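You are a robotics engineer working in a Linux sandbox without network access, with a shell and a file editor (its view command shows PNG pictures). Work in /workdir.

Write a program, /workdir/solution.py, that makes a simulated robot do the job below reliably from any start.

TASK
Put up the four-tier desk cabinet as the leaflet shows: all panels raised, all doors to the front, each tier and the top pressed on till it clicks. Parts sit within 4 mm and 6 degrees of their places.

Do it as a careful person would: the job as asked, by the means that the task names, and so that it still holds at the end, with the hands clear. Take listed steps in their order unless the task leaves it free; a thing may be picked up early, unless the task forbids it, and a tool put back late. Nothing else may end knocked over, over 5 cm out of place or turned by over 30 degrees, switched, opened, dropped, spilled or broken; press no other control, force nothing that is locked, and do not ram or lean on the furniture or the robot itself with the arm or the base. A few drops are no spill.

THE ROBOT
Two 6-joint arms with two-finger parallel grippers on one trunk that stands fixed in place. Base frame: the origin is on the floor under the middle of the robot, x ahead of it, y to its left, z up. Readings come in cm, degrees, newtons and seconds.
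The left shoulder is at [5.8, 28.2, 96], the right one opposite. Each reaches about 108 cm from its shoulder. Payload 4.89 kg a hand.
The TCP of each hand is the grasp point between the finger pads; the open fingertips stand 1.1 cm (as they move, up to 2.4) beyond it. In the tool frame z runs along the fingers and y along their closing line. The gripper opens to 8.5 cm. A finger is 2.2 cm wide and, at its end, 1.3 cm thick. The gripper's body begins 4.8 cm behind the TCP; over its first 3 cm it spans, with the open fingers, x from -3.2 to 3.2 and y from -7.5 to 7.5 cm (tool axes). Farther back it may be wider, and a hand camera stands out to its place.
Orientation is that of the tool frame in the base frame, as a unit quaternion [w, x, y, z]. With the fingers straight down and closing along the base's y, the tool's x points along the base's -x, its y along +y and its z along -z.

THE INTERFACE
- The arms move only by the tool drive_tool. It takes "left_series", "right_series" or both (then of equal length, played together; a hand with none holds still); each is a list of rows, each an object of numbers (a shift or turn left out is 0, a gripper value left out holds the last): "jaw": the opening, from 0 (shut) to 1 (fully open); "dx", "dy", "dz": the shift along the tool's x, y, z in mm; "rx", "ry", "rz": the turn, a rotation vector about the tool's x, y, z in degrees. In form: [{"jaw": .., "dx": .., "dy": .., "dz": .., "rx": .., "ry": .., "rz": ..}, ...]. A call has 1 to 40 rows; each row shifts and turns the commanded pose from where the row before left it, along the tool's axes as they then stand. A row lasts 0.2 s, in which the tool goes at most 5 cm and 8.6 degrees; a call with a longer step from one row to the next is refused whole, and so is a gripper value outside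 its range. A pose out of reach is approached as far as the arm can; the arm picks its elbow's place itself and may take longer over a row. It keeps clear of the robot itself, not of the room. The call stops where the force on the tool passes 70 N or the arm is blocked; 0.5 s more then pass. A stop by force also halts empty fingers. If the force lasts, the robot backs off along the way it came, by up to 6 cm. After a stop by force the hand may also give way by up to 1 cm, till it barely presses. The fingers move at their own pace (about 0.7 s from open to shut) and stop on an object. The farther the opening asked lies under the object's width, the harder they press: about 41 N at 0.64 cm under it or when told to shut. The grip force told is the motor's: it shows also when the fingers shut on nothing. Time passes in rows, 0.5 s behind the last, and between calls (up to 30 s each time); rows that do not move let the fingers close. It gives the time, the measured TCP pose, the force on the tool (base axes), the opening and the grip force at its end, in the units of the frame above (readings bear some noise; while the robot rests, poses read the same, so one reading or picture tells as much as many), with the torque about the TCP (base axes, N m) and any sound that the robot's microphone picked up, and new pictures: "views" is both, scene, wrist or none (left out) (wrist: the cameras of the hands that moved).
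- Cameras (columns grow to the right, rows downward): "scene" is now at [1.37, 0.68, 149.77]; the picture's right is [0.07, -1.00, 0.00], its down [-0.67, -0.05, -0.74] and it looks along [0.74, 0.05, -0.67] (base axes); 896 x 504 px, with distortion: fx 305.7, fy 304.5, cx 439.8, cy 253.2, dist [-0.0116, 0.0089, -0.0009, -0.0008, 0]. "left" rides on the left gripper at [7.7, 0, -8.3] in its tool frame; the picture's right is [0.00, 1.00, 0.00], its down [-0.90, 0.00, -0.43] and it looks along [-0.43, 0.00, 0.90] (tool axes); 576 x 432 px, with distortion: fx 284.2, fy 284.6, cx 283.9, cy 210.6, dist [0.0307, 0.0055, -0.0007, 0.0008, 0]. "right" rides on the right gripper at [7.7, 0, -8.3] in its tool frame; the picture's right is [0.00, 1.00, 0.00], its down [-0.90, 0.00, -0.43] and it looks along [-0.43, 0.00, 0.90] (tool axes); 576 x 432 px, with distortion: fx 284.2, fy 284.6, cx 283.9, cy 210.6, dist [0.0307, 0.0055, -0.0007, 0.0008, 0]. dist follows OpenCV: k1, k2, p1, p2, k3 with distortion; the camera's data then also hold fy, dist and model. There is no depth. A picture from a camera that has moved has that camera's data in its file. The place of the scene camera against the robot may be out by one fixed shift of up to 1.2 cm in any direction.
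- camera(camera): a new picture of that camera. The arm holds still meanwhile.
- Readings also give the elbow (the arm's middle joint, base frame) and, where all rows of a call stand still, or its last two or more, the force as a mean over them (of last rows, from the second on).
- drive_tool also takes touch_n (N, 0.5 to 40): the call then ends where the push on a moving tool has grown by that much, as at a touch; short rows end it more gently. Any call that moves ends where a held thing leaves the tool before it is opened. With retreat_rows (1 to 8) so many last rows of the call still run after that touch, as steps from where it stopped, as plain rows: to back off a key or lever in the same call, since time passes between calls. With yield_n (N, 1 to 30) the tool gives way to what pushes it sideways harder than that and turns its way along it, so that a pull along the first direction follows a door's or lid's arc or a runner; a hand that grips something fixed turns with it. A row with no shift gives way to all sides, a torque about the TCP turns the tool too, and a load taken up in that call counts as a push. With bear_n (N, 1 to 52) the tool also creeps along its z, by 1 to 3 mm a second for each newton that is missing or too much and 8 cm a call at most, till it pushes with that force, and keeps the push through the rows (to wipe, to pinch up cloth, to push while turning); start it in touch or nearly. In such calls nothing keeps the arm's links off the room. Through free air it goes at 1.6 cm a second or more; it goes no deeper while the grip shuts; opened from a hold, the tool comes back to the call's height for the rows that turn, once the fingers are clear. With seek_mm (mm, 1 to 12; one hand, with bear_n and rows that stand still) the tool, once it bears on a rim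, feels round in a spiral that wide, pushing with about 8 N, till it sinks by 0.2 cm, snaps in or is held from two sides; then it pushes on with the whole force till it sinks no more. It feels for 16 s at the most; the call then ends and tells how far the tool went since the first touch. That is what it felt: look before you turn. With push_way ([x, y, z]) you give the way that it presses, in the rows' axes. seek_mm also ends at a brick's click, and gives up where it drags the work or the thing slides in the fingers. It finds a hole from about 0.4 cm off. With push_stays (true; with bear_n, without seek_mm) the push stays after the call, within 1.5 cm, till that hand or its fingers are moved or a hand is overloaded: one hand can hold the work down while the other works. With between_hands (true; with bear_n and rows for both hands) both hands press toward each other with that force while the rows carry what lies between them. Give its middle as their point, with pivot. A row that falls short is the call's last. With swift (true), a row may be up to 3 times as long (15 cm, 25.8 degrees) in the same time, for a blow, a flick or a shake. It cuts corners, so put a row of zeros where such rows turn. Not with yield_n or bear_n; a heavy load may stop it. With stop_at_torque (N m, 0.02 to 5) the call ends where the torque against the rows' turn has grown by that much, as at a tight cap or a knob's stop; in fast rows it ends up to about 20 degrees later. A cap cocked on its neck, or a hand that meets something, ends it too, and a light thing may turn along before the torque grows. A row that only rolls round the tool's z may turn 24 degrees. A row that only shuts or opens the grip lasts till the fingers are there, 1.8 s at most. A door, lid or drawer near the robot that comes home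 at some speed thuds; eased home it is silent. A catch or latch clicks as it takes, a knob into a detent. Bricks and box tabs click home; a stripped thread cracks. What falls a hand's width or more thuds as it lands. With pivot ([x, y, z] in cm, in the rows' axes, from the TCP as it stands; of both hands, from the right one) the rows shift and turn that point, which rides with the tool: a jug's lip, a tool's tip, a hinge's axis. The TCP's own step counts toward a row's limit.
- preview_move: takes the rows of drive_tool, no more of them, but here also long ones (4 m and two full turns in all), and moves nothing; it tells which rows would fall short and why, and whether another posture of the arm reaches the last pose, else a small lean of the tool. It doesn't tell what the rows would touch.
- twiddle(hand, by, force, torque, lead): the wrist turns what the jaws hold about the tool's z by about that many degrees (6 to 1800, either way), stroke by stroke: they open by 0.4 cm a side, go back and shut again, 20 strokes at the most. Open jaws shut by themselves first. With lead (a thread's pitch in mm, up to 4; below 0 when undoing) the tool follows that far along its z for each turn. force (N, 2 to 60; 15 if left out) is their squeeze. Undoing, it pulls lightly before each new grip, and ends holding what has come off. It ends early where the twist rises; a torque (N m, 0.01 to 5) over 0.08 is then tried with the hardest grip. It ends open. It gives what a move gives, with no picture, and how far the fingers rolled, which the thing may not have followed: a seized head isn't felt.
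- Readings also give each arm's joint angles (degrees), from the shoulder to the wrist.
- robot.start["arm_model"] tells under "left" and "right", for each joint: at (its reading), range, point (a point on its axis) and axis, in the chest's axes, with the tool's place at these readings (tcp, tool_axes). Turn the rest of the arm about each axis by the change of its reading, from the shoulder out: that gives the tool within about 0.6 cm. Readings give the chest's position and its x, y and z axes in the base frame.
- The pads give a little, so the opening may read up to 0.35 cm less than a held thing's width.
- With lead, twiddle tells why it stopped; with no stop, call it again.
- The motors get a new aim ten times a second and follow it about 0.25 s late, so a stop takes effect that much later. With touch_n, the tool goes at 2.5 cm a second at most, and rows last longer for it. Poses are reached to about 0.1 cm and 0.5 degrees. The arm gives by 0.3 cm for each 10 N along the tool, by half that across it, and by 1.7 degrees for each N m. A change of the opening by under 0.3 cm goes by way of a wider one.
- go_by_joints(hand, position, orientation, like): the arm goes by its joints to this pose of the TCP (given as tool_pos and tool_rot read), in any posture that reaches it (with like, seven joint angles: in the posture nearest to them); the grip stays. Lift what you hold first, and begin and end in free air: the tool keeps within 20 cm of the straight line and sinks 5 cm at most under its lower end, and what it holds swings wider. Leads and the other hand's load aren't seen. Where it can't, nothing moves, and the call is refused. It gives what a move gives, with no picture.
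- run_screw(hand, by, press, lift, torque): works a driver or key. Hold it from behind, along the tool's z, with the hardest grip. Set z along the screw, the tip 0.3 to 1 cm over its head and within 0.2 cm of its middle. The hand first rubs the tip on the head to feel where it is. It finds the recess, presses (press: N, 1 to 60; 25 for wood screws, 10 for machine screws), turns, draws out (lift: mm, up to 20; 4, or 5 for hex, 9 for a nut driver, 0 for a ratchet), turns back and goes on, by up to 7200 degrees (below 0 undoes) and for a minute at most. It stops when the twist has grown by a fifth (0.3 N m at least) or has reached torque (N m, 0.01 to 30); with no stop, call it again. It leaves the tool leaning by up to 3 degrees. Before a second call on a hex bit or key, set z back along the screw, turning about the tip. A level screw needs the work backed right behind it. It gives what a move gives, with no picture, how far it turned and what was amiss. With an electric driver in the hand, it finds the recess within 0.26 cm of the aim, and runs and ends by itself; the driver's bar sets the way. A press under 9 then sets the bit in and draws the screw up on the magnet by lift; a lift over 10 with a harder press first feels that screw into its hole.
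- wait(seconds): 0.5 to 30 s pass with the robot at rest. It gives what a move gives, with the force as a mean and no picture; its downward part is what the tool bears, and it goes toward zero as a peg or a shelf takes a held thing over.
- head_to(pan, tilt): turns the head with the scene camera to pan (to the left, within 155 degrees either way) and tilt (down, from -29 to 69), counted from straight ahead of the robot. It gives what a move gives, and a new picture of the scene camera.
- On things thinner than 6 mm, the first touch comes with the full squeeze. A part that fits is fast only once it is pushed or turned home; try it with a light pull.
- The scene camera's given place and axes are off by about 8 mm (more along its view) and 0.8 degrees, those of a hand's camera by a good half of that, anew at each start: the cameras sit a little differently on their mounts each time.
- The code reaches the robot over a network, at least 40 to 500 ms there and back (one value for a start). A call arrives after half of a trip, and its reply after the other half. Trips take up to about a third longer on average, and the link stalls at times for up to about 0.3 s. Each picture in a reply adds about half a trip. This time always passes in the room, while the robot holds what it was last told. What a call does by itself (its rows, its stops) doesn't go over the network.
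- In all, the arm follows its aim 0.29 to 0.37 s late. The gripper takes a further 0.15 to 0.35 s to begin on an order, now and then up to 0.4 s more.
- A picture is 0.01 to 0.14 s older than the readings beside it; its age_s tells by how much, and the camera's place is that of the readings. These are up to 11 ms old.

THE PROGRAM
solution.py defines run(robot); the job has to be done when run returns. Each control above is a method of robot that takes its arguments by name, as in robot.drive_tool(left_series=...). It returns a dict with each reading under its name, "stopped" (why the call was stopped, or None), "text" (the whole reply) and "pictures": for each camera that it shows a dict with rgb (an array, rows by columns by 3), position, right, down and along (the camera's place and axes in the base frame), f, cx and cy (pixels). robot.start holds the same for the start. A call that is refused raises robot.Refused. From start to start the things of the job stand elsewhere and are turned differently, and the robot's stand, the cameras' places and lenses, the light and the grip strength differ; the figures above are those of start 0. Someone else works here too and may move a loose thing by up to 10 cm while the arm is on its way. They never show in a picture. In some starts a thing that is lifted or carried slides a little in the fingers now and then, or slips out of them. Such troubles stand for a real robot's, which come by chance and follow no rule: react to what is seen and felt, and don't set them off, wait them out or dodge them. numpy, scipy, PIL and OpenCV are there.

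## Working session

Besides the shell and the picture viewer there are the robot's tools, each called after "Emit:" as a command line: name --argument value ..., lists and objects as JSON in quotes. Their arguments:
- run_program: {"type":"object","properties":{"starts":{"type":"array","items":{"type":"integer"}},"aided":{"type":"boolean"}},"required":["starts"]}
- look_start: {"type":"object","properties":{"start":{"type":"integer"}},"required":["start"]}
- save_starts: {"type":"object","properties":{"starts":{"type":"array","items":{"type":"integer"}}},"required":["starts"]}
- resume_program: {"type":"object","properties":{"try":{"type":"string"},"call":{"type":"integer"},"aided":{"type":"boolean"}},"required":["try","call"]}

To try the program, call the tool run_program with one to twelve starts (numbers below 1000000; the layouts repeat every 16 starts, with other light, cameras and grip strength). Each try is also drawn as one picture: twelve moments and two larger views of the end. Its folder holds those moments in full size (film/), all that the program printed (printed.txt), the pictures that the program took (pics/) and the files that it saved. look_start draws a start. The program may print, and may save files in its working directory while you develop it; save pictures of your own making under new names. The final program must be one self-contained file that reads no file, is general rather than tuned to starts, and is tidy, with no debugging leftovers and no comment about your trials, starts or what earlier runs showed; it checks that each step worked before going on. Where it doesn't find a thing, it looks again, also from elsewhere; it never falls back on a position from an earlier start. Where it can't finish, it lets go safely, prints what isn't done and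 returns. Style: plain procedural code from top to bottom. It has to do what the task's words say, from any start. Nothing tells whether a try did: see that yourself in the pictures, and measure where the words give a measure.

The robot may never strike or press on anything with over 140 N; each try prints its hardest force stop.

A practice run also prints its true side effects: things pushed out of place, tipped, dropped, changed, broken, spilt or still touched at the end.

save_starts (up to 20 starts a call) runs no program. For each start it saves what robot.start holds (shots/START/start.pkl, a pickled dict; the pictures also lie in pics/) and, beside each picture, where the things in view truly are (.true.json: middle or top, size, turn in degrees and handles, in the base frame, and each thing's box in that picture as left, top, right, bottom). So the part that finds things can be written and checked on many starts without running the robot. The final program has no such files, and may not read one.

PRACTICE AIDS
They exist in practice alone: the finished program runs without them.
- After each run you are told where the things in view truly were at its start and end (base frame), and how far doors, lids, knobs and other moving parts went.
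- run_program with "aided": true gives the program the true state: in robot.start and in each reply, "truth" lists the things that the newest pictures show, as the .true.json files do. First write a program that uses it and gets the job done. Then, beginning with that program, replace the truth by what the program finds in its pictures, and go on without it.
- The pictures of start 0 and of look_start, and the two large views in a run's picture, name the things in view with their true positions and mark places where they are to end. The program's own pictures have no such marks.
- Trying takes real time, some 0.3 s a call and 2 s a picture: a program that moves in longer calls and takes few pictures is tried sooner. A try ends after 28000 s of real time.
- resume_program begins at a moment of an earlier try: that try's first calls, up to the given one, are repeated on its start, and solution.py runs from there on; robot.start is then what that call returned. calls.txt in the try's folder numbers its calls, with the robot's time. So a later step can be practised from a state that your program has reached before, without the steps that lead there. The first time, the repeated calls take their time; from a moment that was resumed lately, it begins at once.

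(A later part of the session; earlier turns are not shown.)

Emit:
resume_program --try "018_start6" --call 327 --aided true

```text
start 6: the program ran to its end; ended at 851 s after 36 calls; force stops 0; side effects: none; picture: runs/022_start6/film.png
truly, at the start (base frame, cm): white desk tier middle [76.4, 0.8, 75.2], turned -86.0 degrees; blue desk tier middle [72.6, 25.3, 75.2], turned -83.0 degrees; green desk tier middle [72.7, -22.8, 75.2], turned -83.0 degrees; pink desk tier middle [91.4, 24.1, 75.2], turned -92.0 degrees; desk cabinet top middle [92.1, -22.1, 75.3], turned -86.0 degrees; blue desk tier door frame middle [68.5, 24.8, 75.2], turned to -0.0 degrees (shut 0.0, open 90.0); blue desk tier left door middle [68.4, 28.8, 75.3], turned to -0.0 degrees (shut 0.0, open 95.0); blue desk tier right door middle [69.4, 20.8, 75.3], turned to -0.0 degrees (shut 0.0, open 95.0); green desk tier left door middle [68.6, -19.2, 75.3], turned to -0.0 degrees (shut 0.0, open 95.0); green desk tier door frame middle [68.6, -23.3, 75.2], turned to -0.0 degrees (shut 0.0, open 90.0); blue desk tier left side panel middle [71.9, 31.5, 75.8], turned to -0.0 degrees (shut 0.0, open 90.0); green desk tier right door middle [69.5, -27.2, 75.3], turned to -0.0 degrees (shut 0.0, open 95.0); blue desk tier right side panel middle [73.3, 19.1, 75.8], turned to -0.0 degrees (shut 0.0, open 90.0); green desk tier left side panel middle [72.0, -16.6, 75.8], turned to -0.0 degrees (shut 0.0, open 90.0); blue desk tier back panel middle [76.4, 25.7, 75.2], turned to -0.0 degrees (shut 0.0, open 90.0); green desk tier right side panel middle [73.5, -29.0, 75.8], turned to -0.0 degrees (shut 0.0, open 90.0)
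truly, at the end (base frame, cm): white desk tier middle [73.5, 1.2, 75.2], turned -90.0 degrees; blue desk tier middle [73.5, 1.2, 82.8], turned -90.0 degrees; green desk tier middle [73.5, 1.2, 90.4], turned -90.0 degrees; pink desk tier middle [73.7, 5.1, 98.4], turned -90.0 degrees; desk cabinet top middle [92.1, -22.1, 75.3], turned -86.0 degrees; pink desk tier door frame middle [66.5, 5.2, 101.5], turned to 90.0 degrees (shut 0.0, open 90.0); pink desk tier right door middle [66.4, 1.2, 102.0], turned to 0.0 degrees (shut 0.0, open 95.0); pink desk tier left door middle [66.5, 9.2, 101.9], turned to 0.0 degrees (shut 0.0, open 95.0); pink desk tier right side panel middle [73.7, -4.3, 102.2], turned to 90.0 degrees (shut 0.0, open 90.0); pink desk tier back panel middle [81.0, 5.1, 101.8], turned to 90.0 degrees (shut 0.0, open 90.0); pink desk tier left side panel middle [73.8, 14.6, 102.1], turned to 90.0 degrees (shut 0.0, open 90.0); green desk tier left door middle [66.2, 5.2, 93.9], turned to 0.0 degrees (shut 0.0, open 95.0); green desk tier left side panel middle [73.4, 10.7, 94.1], turned to 89.8 degrees (shut 0.0, open 90.0); green desk tier door frame middle [66.2, 1.2, 93.5], turned to 89.9 degrees (shut 0.0, open 90.0); green desk tier right door middle [66.2, -2.8, 93.9], turned to 0.0 degrees (shut 0.0, open 95.0); green desk tier back panel middle [80.7, 1.2, 93.8], turned to 90.0 degrees (shut 0.0, open 90.0)
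truly, parts that move: blue desk tier door frame turns from 0 (shut) to 90 (open) degrees: -0 at the start, -0 to 90 on the way, 90 at the end; blue desk tier left door turns from 0 (shut) to 95 (open) degrees: -0 at the start, -0 to -0 on the way, 0 at the end; blue desk tier right door turns from 0 (shut) to 95 (open) degrees: -0 at the start, -0 to 0.1 on the way, 0 at the end; green desk tier left door turns from 0 (shut) to 95 (open) degrees: -0 at the start, -0 to -0 on the way, 0 at the end; green desk tier door frame turns from 0 (shut) to 90 (open) degrees: -0 at the start, -0 to 90 on the way, 89.9 at the end; blue desk tier left side panel turns from 0 (shut) to 90 (open) degrees: -0 at the start, -0 to 90 on the way, 90 at the end; green desk tier right door turns from 0 (shut) to 95 (open) degrees: -0 at the start, -0 to -0 on the way, 0 at the end; blue desk tier right side panel turns from 0 (shut) to 90 (open) degrees: -0 at the start, -0 to 90 on the way, 90 at the end
the pink part was not found
```

```bash
cd /workdir; grep -v "   #" runs/022_start6/log.txt | cut -c1-260 | tail -70; ls runs/022_start6 runs/022_start6/pics
```

```text
781 stack pink green
781 unfold left pink
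782 SEE #330 pink [71.24 35.61 74.    0.34] 0.85 UUUU err [0.11 0.01 0.   0.03] [90, 90, 90, 90, 0, 0]
787 SEE #332 green [73.59  1.22 89.2   0.15] 0.81 UUUU err [ 0.09  0.02 -0.    0.15] [90, 90, 90, 90, 0, 0]
792 SEE #334 pink [71.23 35.63 74.    0.37] 0.90 UUUU err [0.1  0.03 0.   0.07] [90, 90, 90, 90, 0, 0]
792 take left [  67.65   45.05   80.32 -179.63] 0.44 2.44 7
801  -> take True
801 put_on left pink [ -3.52   9.45   6.32 180.  ] [73.59  1.22 96.8   0.15]
801 bring_over left pink [ -3.48   9.45   6.32 180.  ] [73.36 30.47 74.    0.  ] [73.59  1.22 96.8   0.15]
801 HELD #338 pink 0.74 [-0.    0.02  0.  ] [ 0.04  0.06 -0.03] expected [71.28 35.54 74.01  0.68] true [71.1, 35.6, 75.2] -89.0 0
805 HELD #340 pink 0.82 [0.07 0.03 0.02] [ 0.25 -0.16  0.07] expected [ 73.28  30.61 100.7   -0.26] true [73.2, 30.6, 101.9] -90.0 0
808 DROP at [ 73.56   5.   100.89  -0.1 ]
815  -> bring_over False
815 set_down left pink [ -3.48   9.45   6.32 180.  ] [73.59  1.22 96.8   0.15]
820 SEE #349 pink [74.13  5.17 96.8   0.33] 0.77 UUUU err [ 0.39  0.07 -0.4   0.63] [90, 90, 90, 90, 0, 0]
825 SEE #351 pink [74.23  5.3  96.8  -0.29] 0.39 U?UU err [ 0.49  0.2  -0.4   0.02] [90, 90, 90, 90, 0, 0]
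829 SEE #353 pink [74.1   5.06 96.8   0.06] 0.64 UUUU err [ 0.36 -0.04 -0.4   0.36] [90, 90, 90, 90, 0, 0]
835 SEE #355 pink [74.21  4.93 96.8  -0.28] 0.40 UUU? err [ 0.47 -0.17 -0.4   0.03] [90, 90, 90, 90, 0, 0]
839 SEE #357 pink [74.17  5.35 96.8   0.07] 0.83 UUUU err [ 0.44  0.25 -0.4   0.37] [90, 90, 90, 90, 0, 0]
842 SEE #359 pink [74.29  4.91 96.8  -0.39] 0.54 ?UU? err [ 0.56 -0.19 -0.4  -0.09] [90, 90, 90, 90, 0, 0]
846 SEE #361 pink [74.11  5.13 96.8   0.13] 0.87 UUUU err [ 0.38  0.03 -0.4   0.43] [90, 90, 90, 90, 0, 0]
850 SEE #363 pink [73.89  5.28 96.8  -0.13] 0.35 UU?U err [ 0.16  0.18 -0.4   0.17] [90, 90, 90, 90, 0, 0]
runs/022_start6:
330.pkl
332.pkl
334.pkl
338.pkl
340.pkl
349.pkl
351.pkl
353.pkl
355.pkl
357.pkl
359.pkl
361.pkl
363.pkl
calls.txt
film
film.png
log.txt
pics
printed.txt
solution.py

runs/022_start6/pics:
376_left.json
376_left.png
379_left.json
379_left.png
381_left.json
381_left.png
383_left.json
383_left.png
388_left.json
388_left.png
390_left.json
390_left.png
399_left.json
399_left.png
401_left.json
401_left.png
403_left.json
403_left.png
405_left.json
405_left.png
407_left.json
407_left.png
410_left.json
410_left.png
412_left.json
412_left.png
414_left.json
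414_left.png
```

```bash
cd /workdir; cat src/a_head.py src/b_see.py
```

```text
"""Puts up the four-tier desk cabinet with the two arms and their hand cameras.

Lengths are in cm and angles in degrees. A frame is a pair (origin, axes). A part's frame
lies in the middle of its underside, with u to its back, v to its left and w up.
"""
from itertools import product

import cv2
import numpy as np
from scipy.spatial.transform import Rotation

SQUARE = np.eye(3)
AHEAD, LEFTWARD, UP = SQUARE
BASE = np.zeros(3), SQUARE
FINGERS_DOWN = np.diag([-1.0, 1.0, -1.0])
SIDE = {'left': 1, 'right': -1}
OTHER = {'left': 'right', 'right': 'left'}
OPEN = 8.5
CAMERA_ON_TOOL = np.array([7.7, 0.0, -8.3])
DESK_HEIGHT = 74.0  # first guess only: the desk is felt for

TIERS = ('white', 'blue', 'green', 'pink')
PARTS = TIERS + ('top',)
HALF = np.array([7.8, 10.0])
PITCH = 7.6
FLOOR, FRONT_RIM, RIM, WALL_TOP = 1.0, 1.3, 2.4, 8.1
TOP_RIM = 1.2
HANDLE = np.array([0.7, 4.0, 2.55])
# A panel's tab: distance from the hinge, width along the hinge, thickness, height over the panel.
# Its crests and its foot are the lines that show when it stands: how far outside the hinge,
# how high, and whether their outer (1) or inner (-1) side stands out.
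SIDE_PANEL = dict(length=6.4, half=7.4, tab=(4.45, 2.8, 0.5, 1.5), crests=[(0.1, 7.9, -1), (-0.25, 7.5, 1)],
                  foot=[(-0.2, 1.7, 1)])
PANELS = {
    'left': dict(SIDE_PANEL, hinge=(0, 9.45, 1.7), inward=(0, -1, 0)),
    'right': dict(SIDE_PANEL, hinge=(0, -9.45, 1.7), inward=(0, 1, 0)),
    'back': dict(hinge=(7.3, 0, 1.2), inward=(-1, 0, 0), length=6.9, half=9.1, tab=(4.6, 2.4, 0.5, 1.5),
                 crests=[(-0.1, 8.1, -1), (-0.25, 7.9, 1)], foot=[(-0.35, 1.3, 1)]),
    'front': dict(hinge=(-7.3, 0, 1.2), inward=(1, 0, 0), length=6.9, half=9.1, tab=(4.25, 1.6, 1.4, 1.5),
                  crests=[(-0.25, 8.1, -1)], foot=[]),
}
TAB_REACH = 1.3  # how far the tabs of raised panels stand out from the outline
CLEARANCE = 4.0  # how high over its seat a part is carried
ON_DESK = (2, 2, 0, 0, 0, 10)  # how freely a fit may shift and turn a part that lies level
# Weights of red, green and blue that make each kind of surface stand out from the grey desk.
TINTS = {'white': (0.3, 0.4, 0.3), 'blue': (-1.0, 0.0, 1.0), 'green': (-0.7, 1.4, -0.7), 'pink': (1.2, -1.2, 0.0)}

# Distances and spins of the camera from which a part is looked for.
FAR_VIEWS = (44, 0), (44, -35), (44, 35), (55, 0)
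ALL_VIEWS = (27, 0), *FAR_VIEWS, (27, -25), (27, 25)

state = {}


class Unfinished(Exception):
    """A step could not be done."""


# ---------------------------------------------------------------- geometry

def turn(axis, angle):
    return Rotation.from_rotvec(np.asarray(axis, float) * angle, degrees=True).as_matrix()


def yaw_of(axes):
    return np.degrees(np.arctan2(axes[1, 0], axes[0, 0]))


def level(x, y, z, yaw):
    return np.array([x, y, z], float), turn(UP, yaw)


def shifted(frame, change):
    """The frame after a shift and a turn, both given in its own axes."""
    origin, axes = frame
    return origin + axes @ change[:3], axes @ Rotation.from_rotvec(change[3:], degrees=True).as_matrix()


def grid(*ranges):
    """Every combination of the values, one to a row."""
    return np.stack(np.meshgrid(*ranges), -1).reshape(-1, len(ranges))


def distance_to(spots, frames):
    """How far the spots lie outside the nearest of the parts at these frames."""
    return np.min([np.max(np.abs((spots[..., :2] - origin[:2]) @ axes[:2, :2]) - HALF, -1) for origin, axes in frames], 0)


def fingertip(opening):
    """How far the fingertips stand beyond the TCP."""
    return np.sqrt(5.7 ** 2 - max(opening / 2 - 0.6, 0) ** 2) - 3.3


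def panel_axes(panel, angle):
    """Hinge point, and the ways along the panel, out of its face and along its hinge."""
    inward = np.array(PANELS[panel]['inward'], float)
    pivot = np.cross(inward, UP)
    swing = turn(pivot, angle)
    return np.array(PANELS[panel]['hinge'], float), swing @ inward, swing @ UP, pivot


# ---------------------------------------------------------------- pictures

def make_view(hand, picture, tool, opening):
    rgb = picture['rgb'].astype(np.float32)
    view = dict(picture, hand=hand, tool=tool, opening=opening)
    view['layers'] = {tint: rgb @ np.float32(weights) for tint, weights in TINTS.items()}
    view['glow'] = cv2.GaussianBlur(view['layers']['white'], (0, 0), 4) + 10
    return view


def camera_frame(view, mount=None):
    given = np.array(view['position'], float), np.array([view['right'], view['down'], view['along']], float).T
    return shifted(given, state['mount'][view['hand']] if mount is None else mount)


def project(view, points, mount=None):
    origin, axes = camera_frame(view, mount)
    local = (points - origin) @ axes
    depth = np.maximum(local[..., 2], 0.1)
    x, y = np.clip(local[..., 0] / depth, -1.6, 1.6), np.clip(local[..., 1] / depth, -1.6, 1.6)
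    k1, k2, p1, p2, k3 = view['dist']
    r2 = x * x + y * y
    gain = 1 + r2 * (k1 + r2 * (k2 + r2 * k3))
    column = view['f'] * (x * gain + 2 * p1 * x * y + p2 * (r2 + 2 * x * x)) + view['cx']
    row = view['fy'] * (y * gain + p1 * (r2 + 2 * y * y) + 2 * p2 * x * y) + view['cy']
    return np.stack([column, row], -1)


def sample(image, pixels):
    pixels = pixels.astype(np.float32)
    return cv2.remap(image, pixels[..., 0], pixels[..., 1], cv2.INTER_LINEAR, borderMode=cv2.BORDER_REPLICATE)


def behind_box(eye, points, frame, low, high):
    """Which points the box hides from the eye."""
    start = (eye - frame[0]) @ frame[1]
    ray = (points - eye) @ frame[1] + 1e-9
    a, b = (np.array(low) - start) / ray, (np.array(high) - start) / ray
    enter, leave = np.minimum(a, b).max(-1), np.maximum(a, b).min(-1)
    return (enter < leave) & (enter < 1) & (leave > 0)


def in_sight(view, points):
    """Which points lie in the picture and are not hidden by the hand's own fingers."""
    pixels = project(view, points)
    size = np.array(view['rgb'].shape[1::-1])
    seen = ((pixels > 5) & (pixels < size - 6)).all(-1)
    eye = camera_frame(view)[0]
    gap, tip = view['opening'] / 2, fingertip(view['opening'])
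    boxes = [((-3.3, -5, -12), (3.3, 5, -6))]
    for s in (1, -1):
        boxes.append(((-1.4, s * (gap - 0.25), -5), (1.4, s * (gap + 1.6), tip + 0.3)))
        boxes.append(((-1.9, s * max(gap - 1.5, 0), -5), (1.9, s * (gap + 3.4), tip - 3.6)))
    for low, high in boxes:
        seen &= ~behind_box(eye, points, view['tool'], low, high)
    return seen


# ---------------------------------------------------------------- the parts' edges

def face_edges(middle, first, second, tint):
    """The four edges of a rectangular face, given by its middle and two half sides."""
    return [(middle + s * a - b, middle + s * a + b, -s * a, tint)
            for a, b in ((first, second), (second, first)) for s in (1, -1)]


def wall_lines(panel, kind, tint):
    """The crests or the foot of a raised panel, as edges."""
    hinge, _, out, pivot = panel_axes(panel, 90)
    half = (PANELS[panel]['half'] - 0.5) * pivot
    middles = [(hinge * [1, 1, 0] + offset * out + height * UP, side) for offset, height, side in PANELS[panel][kind]]
    return [(middle - half, middle + half, side * out, tint) for middle, side in middles]


def panel_edges(name, panel, raised):
    """The edges that tell whether one panel of a tier is folded or raised."""
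    hinge, along, out, pivot = panel_axes(panel, 90 if raised else 0)
    distance, width, thickness, height = PANELS[panel]['tab']
    if raised:
        middle, depth = hinge + (distance + thickness / 2 - 0.08) * along + (height / 2 + 0.07) * out, 0.63 * out
    else:
        middle, depth = hinge + distance * along + height * out, thickness / 2 * along
    edges = wall_lines(panel, 'crests', name if panel == 'front' else 'white') if raised else []
    if panel == 'front':
        for s in (1, -1):
            edges += face_edges(middle + s * 0.5 * pivot, 0.25 * pivot, depth, 'white')[:3]
    elif panel != 'back' or not raised:
        edges += face_edges(middle, depth, width / 2 * pivot, 'white')
    return edges


def part_edges(view, name, frame, raised):
    """Edges of a part as (end, end, way into the face that stands out, tint); raised tells how its panels are."""
    outline = face_edges(np.zeros(3), HALF[0] * AHEAD, HALF[1] * LEFTWARD, 'white')
    eye = (camera_frame(view)[0] - frame[0]) @ frame[1]
    if name == 'top':
        # A rim whose outer face shows is left out: in bright light it cannot be told from that face's foot.
        rims = [(a + TOP_RIM * UP, b + TOP_RIM * UP, inward, tint) for a, b, inward, tint in outline
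                if (a - eye) @ inward < 0.15 * eye[2] * np.linalg.norm(inward)]
        return rims + face_edges(HANDLE[2] * UP, HANDLE[0] * AHEAD, HANDLE[1] * LEFTWARD, 'white')
    edges = []
    for panel, (a, b, inward, _) in zip(('back', 'front', 'left', 'right'), outline):
        facing = (eye - a) @ inward < 0
        rim = (FRONT_RIM if panel == 'front' else RIM) * UP
        if facing and name != 'white':
            edges.append((a, b, UP, name))
        elif facing or panel != 'back' or raised[panel] is False:
            edges.append((a + rim, b + rim, inward, name))
    for panel, up in raised.items():
        if up is not None:
            edges += panel_edges(name, panel, up)
        if up:
            edges += wall_lines(panel, 'foot', 'white')
    return edges


def edge_points(edges):
    """Points along the edges, with each one's way along its edge, way inward, tint and edge number."""
    rows = []
    for number, (a, b, inward, tint) in enumerate(edges):
        length = np.linalg.norm(b - a)
        margin = min(0.5, (0.25 + 0.03 * length) / length)
        for share in np.linspace(margin, 1 - margin, max(1, int(2 * length))):
            rows.append((a + share * (b - a), (b - a) / length, inward / np.linalg.norm(inward), tint, number))
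    return [np.array(column) for column in zip(*rows)]


def find_edges(view, frame, edges, reach):
    """Looks across each visible edge point, up to reach pixels, for the step that it should make."""
    local, along, inward, tints, numbers = edge_points(edges)
    points = frame[0] + local @ frame[1].T
    pixels = project(view, points)
    tangent = project(view, points + 0.05 * along @ frame[1].T) - pixels
    tangent /= np.linalg.norm(tangent, axis=1, keepdims=True) + 1e-9
    normal = tangent[:, ::-1] * [1, -1]
    normal *= np.sign(((project(view, points + 0.05 * inward @ frame[1].T) - pixels) * normal).sum(1))[:, None]
    steps = np.arange(-reach - 1.5, reach + 1.6, 0.5)
    grid = pixels[:, None] + steps[:, None] * normal[:, None]
    profile = np.zeros(grid.shape[:2])
    for tint in set(tints):
        own = tints == tint
        profile[own] = sum(sample(view['layers'][tint], grid[own] + k * tangent[own, None]) for k in (-1.2, 0, 1.2)) / 3
    slope = (profile[:, 4:] + profile[:, 3:-1] - profile[:, 1:-3] - profile[:, :-4]) / 3 / sample(view['glow'], pixels[:, None])
    left, middle, right = slope[:, :-2], slope[:, 1:-1], slope[:, 2:]
    offsets = steps[3:-3]
    merit = np.where((middle >= left) & (middle > right), middle, 0) * np.exp(-0.5 * (offsets / reach) ** 2)
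    best = np.arange(len(points)), merit.argmax(1)
    offset = offsets[best[1]] + 0.25 * np.clip((right - left)[best] / np.maximum((2 * middle - left - right)[best], 1e-9), -1, 1)
    strength = np.where(merit[best] > 0, middle[best], 0)
    seen = in_sight(view, points)
    found = dict(local=local, pixel=pixels + offset[:, None] * normal, normal=normal, offset=offset, number=numbers,
                 weight=np.clip((strength - 0.01) / 0.04, 0, 1))
    return {key: value[seen] for key, value in found.items()}


def edges_at(view, name, frame, raised, reach):
    return find_edges(view, frame, part_edges(view, name, frame, raised), reach)


def misfit(view, frame, found, mount=None):
    """Weighted distance in pixels between the model's edge points and the steps found."""
    pixels = project(view, frame[0] + found['local'] @ frame[1].T, mount)
    return ((pixels - found['pixel']) * found['normal']).sum(1) * found['weight']


def support(found):
    """Share of the visible edges that have their step where it belongs; long edges count a little more."""
    if len(found['number']) < 6:
        return 0.0
    counts = np.bincount(found['number'])[found['number']]
    return np.average(found['weight'] * (np.abs(found['offset']) < 1.3), weights=counts ** -0.5)


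def solve(residuals, x, scale, rounds):
    """Least squares in which residuals beyond scale count less, and x is drawn lightly to zero."""
    unit = np.eye(len(x))
    for _ in range(rounds):
        r = residuals(x)
        slopes = np.array([residuals(x + 1e-4 * e) - r for e in unit]) / 1e-4
        weighted = slopes / (1 + (r / scale) ** 2)
        x = x - np.linalg.solve(weighted @ slopes.T + unit, weighted @ r + x)
    return x


def fit_part(view, name, frame, raised, slack=ON_DESK, reaches=(7, 4, 2, 2)):
    """Moves the frame till the part's edges lie on the picture's; slack tells how freely in each of its six ways."""
    slack = np.array(slack, float)
    change = np.zeros(6)
    for reach in reaches:
        now = shifted(frame, change * slack)
        found = edges_at(view, name, now, raised, reach)
        change = solve(lambda c: misfit(view, shifted(frame, c * slack), found), change, reach / 3, 2)
    now = shifted(frame, change * slack)
    found = edges_at(view, name, now, raised, 2)
    return now, support(found) * min(1, len(found['number']) / 90)


def level_slopes(view, tint, middle, span):
    """How steeply the tint grows along x and along y, over a level square round the middle."""
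    plane = middle + np.stack(np.meshgrid(span, span, [0], indexing='ij'), -1)[:, :, 0]
    pixels = project(view, plane)
    gain = in_sight(view, plane) / sample(view['glow'], pixels)
    return [slope * gain for slope in np.gradient(cv2.GaussianBlur(sample(view['layers'][tint], pixels), (0, 0), 0.7))]


def likely_frames(view, name, frame, raised, radius, yaws):
    """The few frames within radius of the given one at which the part's edges roughly lie on steps."""
    steps = np.arange(-radius, radius + 0.1, 0.4)
    span = np.arange(-radius - 14, radius + 14.1, 0.2)
    slopes, scores = {}, np.zeros((len(yaws), len(steps), len(steps)), np.float32)
    for score, yaw in zip(scores, yaws):
        axes = turn(UP, yaw)
        for a, b, inward, tint in part_edges(view, name, (frame[0], axes), raised):
            height, length = round(2 * a[2]) / 2, np.linalg.norm(b - a)
            if (height, tint) not in slopes:
                slopes[height, tint] = level_slopes(view, tint, frame[0] + height * UP, span)
            way = axes @ (-(a + b) if inward is UP else inward)
            way = np.float32(way[:2] / np.linalg.norm(way[:2]))
            rise = np.clip((way[0] * slopes[height, tint][0] + way[1] * slopes[height, tint][1]) / 0.05, 0, 1)
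            rise = cv2.dilate(rise, np.ones((3, 3)))
            cells = np.round((np.linspace(a, b, 3 + int(length / 2))[1:-1] @ axes.T + 14)[:, :2] / 0.2).astype(int)
            score += sum(rise[i::2, j::2][:len(steps), :len(steps)] for i, j in cells) * np.sqrt(length) / len(cells)
    guesses = []
    for _ in range(3 + int(radius)):
        k, i, j = np.unravel_index(scores.argmax(), scores.shape)
        guesses.append((frame[0] + [steps[i], steps[j], 0], turn(UP, yaws[k])))
        scores[:, max(i - 3, 0):i + 4, max(j - 3, 0):j + 4] = 0
    return guesses


def gap_between(middles, yaws, other):
    """Least gap between outlines at these middles and yaws, and another part's; below 0 they overlap."""
    c, s = np.cos(np.radians(yaws)), np.sin(np.radians(yaws))
    own = np.stack([np.stack([c, s], -1), np.stack([-s, c], -1)], -2)
    theirs = other[1][:2, :2].T
    apart = middles[..., :2] - other[0][:2]
    overlap = np.abs(own @ theirs.T)
    along_own = np.abs((own * apart[..., None, :]).sum(-1)) - HALF - overlap @ HALF
    along_theirs = np.abs(apart @ theirs.T) - HALF - HALF @ overlap
    return np.maximum(along_own.max(-1), along_theirs.max(-1))


def best_of(fits):
    return max(fits, key=lambda fit: fit[1])


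def search_part(view, name, frame, radius, yaws, slack=ON_DESK, taken=()):
    """The best fit of a part near a frame, away from the frames that are taken; a doubtful panel is tried both ways."""
    believed = state['raised'][name]
    fits = []
    for doubt in (True, False) if None in believed.values() else (True,):
        raised = {panel: doubt if up is None else up for panel, up in believed.items()}
        fits.append(fit_part(view, name, frame, raised, slack))
        if best_of(fits)[1] < 0.8:
            guesses = [guess for guess in likely_frames(view, name, frame, raised, radius, yaws)
                       if all(gap_between(guess[0], yaw_of(guess[1]), other) > -3 for other in taken)]
            fits += [fit_part(view, name, guess, raised, slack, reaches)
                     for guess in guesses[:3] for reaches in ((7, 4, 2, 2), (4, 3, 2, 2))]
    return best_of(fits)


def desk_bounds(view, frames):
    """The desk's front edge, and its side edge on the side of this view's hand."""
    s = SIDE[view['hand']]
    middles = np.array([frame[0] for frame in frames])
    xs = np.arange(middles[:, 0].min() - 32, middles[:, 0].max(), 0.5)
    ys = s * np.arange((s * middles[:, 1]).max() - 30, (s * middles[:, 1]).max() + 50, 0.5)
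    ground = np.stack(np.meshgrid(xs, ys, [state['desk']], indexing='ij'), -1)[:, :, 0]
    colour = np.log(sample(cv2.GaussianBlur(view['rgb'].astype(np.float32), (0, 0), 1.2), project(view, ground)) + 8)
    shade = np.dstack([colour[..., 0] - colour[..., 2], colour[..., 1] - colour[..., 2], 0.12 * colour[..., 1]])
    distance = distance_to(ground, frames)
    usable = in_sight(view, ground) & (distance > 1.5)
    grey = np.median(shade[usable & (distance < 4)], 0)
    votes = np.clip((0.08 - np.linalg.norm(shade - grey, axis=-1)) / 0.04, -1, 1) * usable
    totals = votes[::-1].cumsum(0)[::-1].cumsum(1)
    i, j = np.unravel_index(totals.argmax(), totals.shape)
    return xs[i], ys[j]


def solve_mount(hand, sightings):
    """Finds how a camera really sits on its hand from sightings (view, part, its frame in that view) of resting parts."""
    names = sorted({name for _, name, _ in sightings})
    first = {name: frame for _, name, frame in sightings}

    def frames(x):
        return {name: level(*(first[name][0][:2] + x[6 + 3 * i:8 + 3 * i]), state['desk'], yaw_of(first[name][1]) + x[8 + 3 * i])
                for i, name in enumerate(names)}

    def residuals(x):
        now = frames(x)
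        return np.concatenate([misfit(view, now[name], edges, x[:6]) for (view, name, _), edges in zip(sightings, found)])

    x = np.append(state['mount'][hand], np.zeros(3 * len(names)))
    found = [edges_at(view, name, frame, state['raised'][name], 2) for view, name, frame in sightings]
    for scale in (4.0, 1.5, 0.7):
        x = solve(residuals, x, scale, 3)
    state['mount'][hand] = x[:6]
    state['frames'].update(frames(x))


def sightings_in(views, search):
    """The folded parts that show well in these views: searched for near their frames, or right at them."""
    sightings = []
    for view in views:
        for name, frame in state['frames'].items():
            if in_sight(view, frame[0]) and np.linalg.norm(frame[0] - camera_frame(view)[0]) < 62:
                if search:
                    yaws = yaw_of(frame[1]) + np.array([-3, 0, 3])
                    fit, share = search_part(view, name, frame, 2.4, yaws, slack=(2, 2, 1, 1, 1, 10))
                else:
                    fit, share = frame, support(edges_at(view, name, frame, state['raised'][name], 2))
                if share > 0.68:
                    sightings.append((view, name, fit))
    return sightings
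```

```bash
cd /workdir; cat src/c_move.py
```

```text
# ---------------------------------------------------------------- reach and room

def tool_axes(axes, lean=0.0, spin=0.0):
    """Fingers down in these axes, spun about the vertical, with the wrist leaning to the camera's side."""
    return axes @ turn(UP, spin) @ turn(LEFTWARD, -lean) @ FINGERS_DOWN


def reach_left(hand, pose):
    """How much farther the arm could stretch at this pose of the tool."""
    wrist = pose[0] - 24.2 * pose[1][:, 2] - [6.0, 42.0 * SIDE[hand], 96.0]
    radius = max(np.hypot(wrist[0], wrist[1]), 13.4)
    heading = np.arctan2(wrist[1], wrist[0]) + SIDE[hand] * np.arcsin(13.4 / radius)
    normal = np.array([-np.sin(heading), np.cos(heading), 0])
    link = np.cross(pose[1][:, 2], normal)
    return 81.7 - np.linalg.norm(wrist - (wrist @ normal) * normal - 10 * link / np.linalg.norm(link))


def folded(name):
    return all(up is False for up in state['raised'][name].values())


def room_left(pose, opening, ignore=()):
    """Least distance between the hand, taken as a few balls, and the parts."""
    gap = opening / 2
    balls = np.array([(0, s * y, z, r) for s in (1, -1) for y, z, r in
                      ((gap + 0.7, fingertip(opening) - 1.3, 1.4), (gap / 2 + 3, -3.5, 2.2), (4, -7, 3.5))]
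                     + [(0, 0, -12, 5), (0, 0, -18, 5), (0, 0, -24, 6.5), (7.7, 0, -10, 4)])
    middles = pose[0] + balls[:, :3] @ pose[1].T
    least = 50.0
    for name, (origin, axes) in state['frames'].items():
        if name not in ignore:
            height, margin = (3.2, 0.0) if folded(name) else (WALL_TOP, 1.0)
            half = np.append(HALF + margin, height / 2)
            outside = np.abs((middles - origin) @ axes - height / 2 * UP) - half
            least = min(least, (np.linalg.norm(np.maximum(outside, 0), axis=1) - balls[:, 3]).min())
    return least


def between(start, end, step, swing):
    """Poses along the straight way from start to end, no more than step and swing apart."""
    rotation = Rotation.from_matrix(start[1].T @ end[1]).as_rotvec(degrees=True)
    count = max(1, int(np.ceil(max(np.linalg.norm(end[0] - start[0]) / step, np.linalg.norm(rotation) / swing))))
    return [(start[0] + share * (end[0] - start[0]), start[1] @ turn(rotation, share))
            for share in np.arange(1, count + 1) / count]


def raised_by(pose, height):
    return pose[0] + height * UP, pose[1]


def placed(frame, local):
    """A pose given in a frame, in the base's axes."""
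    return frame[0] + frame[1] @ local[0], frame[1] @ local[1]


def relative(frame, pose):
    """A pose in a frame's own axes."""
    return (pose[0] - frame[0]) @ frame[1], frame[1].T @ pose[1]


def distance_and_angle(first, second):
    shift, axes = relative(first, second)
    return np.linalg.norm(shift), np.degrees(Rotation.from_matrix(axes).magnitude())


# ---------------------------------------------------------------- moving

def tool_pose(hand):
    w, x, y, z = state['reading'][hand + '_tool_rot']
    return np.array(state['reading'][hand + '_tool_pos'], float), Rotation.from_quat([x, y, z, w]).as_matrix()


def opening_of(hand):
    return state['reading'][hand + '_opening']


def listen(reply):
    state['clicks'] += sum(line.count('snap') for line in reply['text'].split('\n') if line.startswith('heard'))


def send(hand, rows, **options):
    """Plays the rows; tells whether they ran to their end."""
    for first in range(0, len(rows), 40):
        state['reading'] = state['robot'].drive_tool(**{hand + '_series': rows[first:first + 40]}, **options)
        listen(state['reading'])
        if state['reading']['stopped']:
            return False
    return True


def drive(hand, poses, opening=None, step=4.5, swing=8.0, **options):
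    """Goes straight from pose to pose; tells whether the tool got to the last one."""
    now, rows = tool_pose(hand), []
    for goal in poses:
        for pose in between(now, goal, step, swing):
            shift, axes = relative(now, pose)
            values = np.append(10 * shift, Rotation.from_matrix(axes).as_rotvec(degrees=True))
            rows.append(dict(zip(('dx', 'dy', 'dz', 'rx', 'ry', 'rz'), values.tolist())))
            now = pose
    if opening is not None:
        rows[0]['jaw'] = opening / OPEN
    return send(hand, rows, **options) and np.linalg.norm(tool_pose(hand)[0] - now[0]) < 0.7


def set_fingers(hand, opening):
    send(hand, [{'jaw': max(opening, 0) / OPEN}])
    return opening_of(hand)


def feel_to(hand, pose, force, step=0.5):
    """Creeps to the pose; tells whether it got there without a touch."""
    return drive(hand, [pose], step=step, touch_n=force)


def settle(hand, pose):
    """Takes out the small error with which a move ends."""
    for _ in range(3):
        if np.linalg.norm(tool_pose(hand)[0] - pose[0]) > 0.15:
            drive(hand, [pose])


def press_down(hand, force):
    send(hand, [{}] * 8, bear_n=force, push_way=(-UP @ tool_pose(hand)[1]).tolist())


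def free_way(hand, goal, opening):
    """Poses that take the empty hand to the goal, over or in front of whatever stands in the way."""
    start = tool_pose(hand)
    room = min(2.5, room_left(start, opening) - 0.1, room_left(goal, opening) - 0.1)
    reach = min(0.5, reach_left(hand, start) - 0.2, reach_left(hand, goal) - 0.2)
    for back in (0, 5, 12, 24):
        for rise in (0, 3, 7, 13, 21, 31):
            height = max(start[0][2], goal[0][2]) + rise
            detour = [(np.array([pose[0][0] - back, pose[0][1], height]), pose[1]) for pose in (start, goal)]
            way = (detour if rise or back else []) + [goal]
            poses = [pose for a, b in zip([start] + way, way) for pose in between(a, b, 2.0, 10.0)]
            if all(room_left(pose, opening) >= room and reach_left(hand, pose) >= reach for pose in poses):
                return way
    return None


def park(hand):
    goal = np.array([52.0, 46.0 * SIDE[hand], state['desk'] + 36]), FINGERS_DOWN
    if np.linalg.norm(tool_pose(hand)[0] - goal[0]) > 3:
        drive(hand, free_way(hand, goal, OPEN) or [raised_by(tool_pose(hand), 12), goal])


def travel(hand, goal, opening):
    """Takes the empty hand to the goal, or up and away if it is stopped; the other hand makes way."""
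    if SIDE[hand] * (goal[0][1] - tool_pose(OTHER[hand])[0][1]) < 60:
        park(OTHER[hand])
    way = free_way(hand, goal, max(opening, opening_of(hand)))
    arrived = way is not None and drive(hand, way + [goal], opening)
    if way is not None and not arrived:
        drive(hand, [raised_by(tool_pose(hand), 6)])
    return arrived


def holding(hand):
    return opening_of(hand) > 0.2


def held_frame(hand, grip):
    """The frame of the part that the hand holds with this grip."""
    return placed(tool_pose(hand), relative(grip, BASE))


def take(hand, pose, width, opening, height, squeeze=0.0):
    """Feels down to a pose from this height and shuts the fingers; tells whether they hold something of that width."""
    if not travel(hand, raised_by(pose, height), opening):
        return False
    if feel_to(hand, pose, 6):
        settle(hand, pose)
        if abs(set_fingers(hand, squeeze) - width + 0.04) < 0.23:
            return True
    set_fingers(hand, opening)
    drive(hand, [raised_by(pose, height)])
    return False


def grip_as_taken(hand, frame, grip):
    """The grip that the hand really has: the pads centre the part between them, but not along them."""
    shift, axes = relative(placed(frame, grip), tool_pose(hand))
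    return shifted(grip, np.append(shift, Rotation.from_matrix(axes).as_rotvec(degrees=True)) * [1, 0, 1, 0, 1, 0])


def let_go(hand):
    """Opens the fingers a little and draws them straight up."""
    set_fingers(hand, min(opening_of(hand) + 2, OPEN))
    drive(hand, [raised_by(tool_pose(hand), 7)])
```

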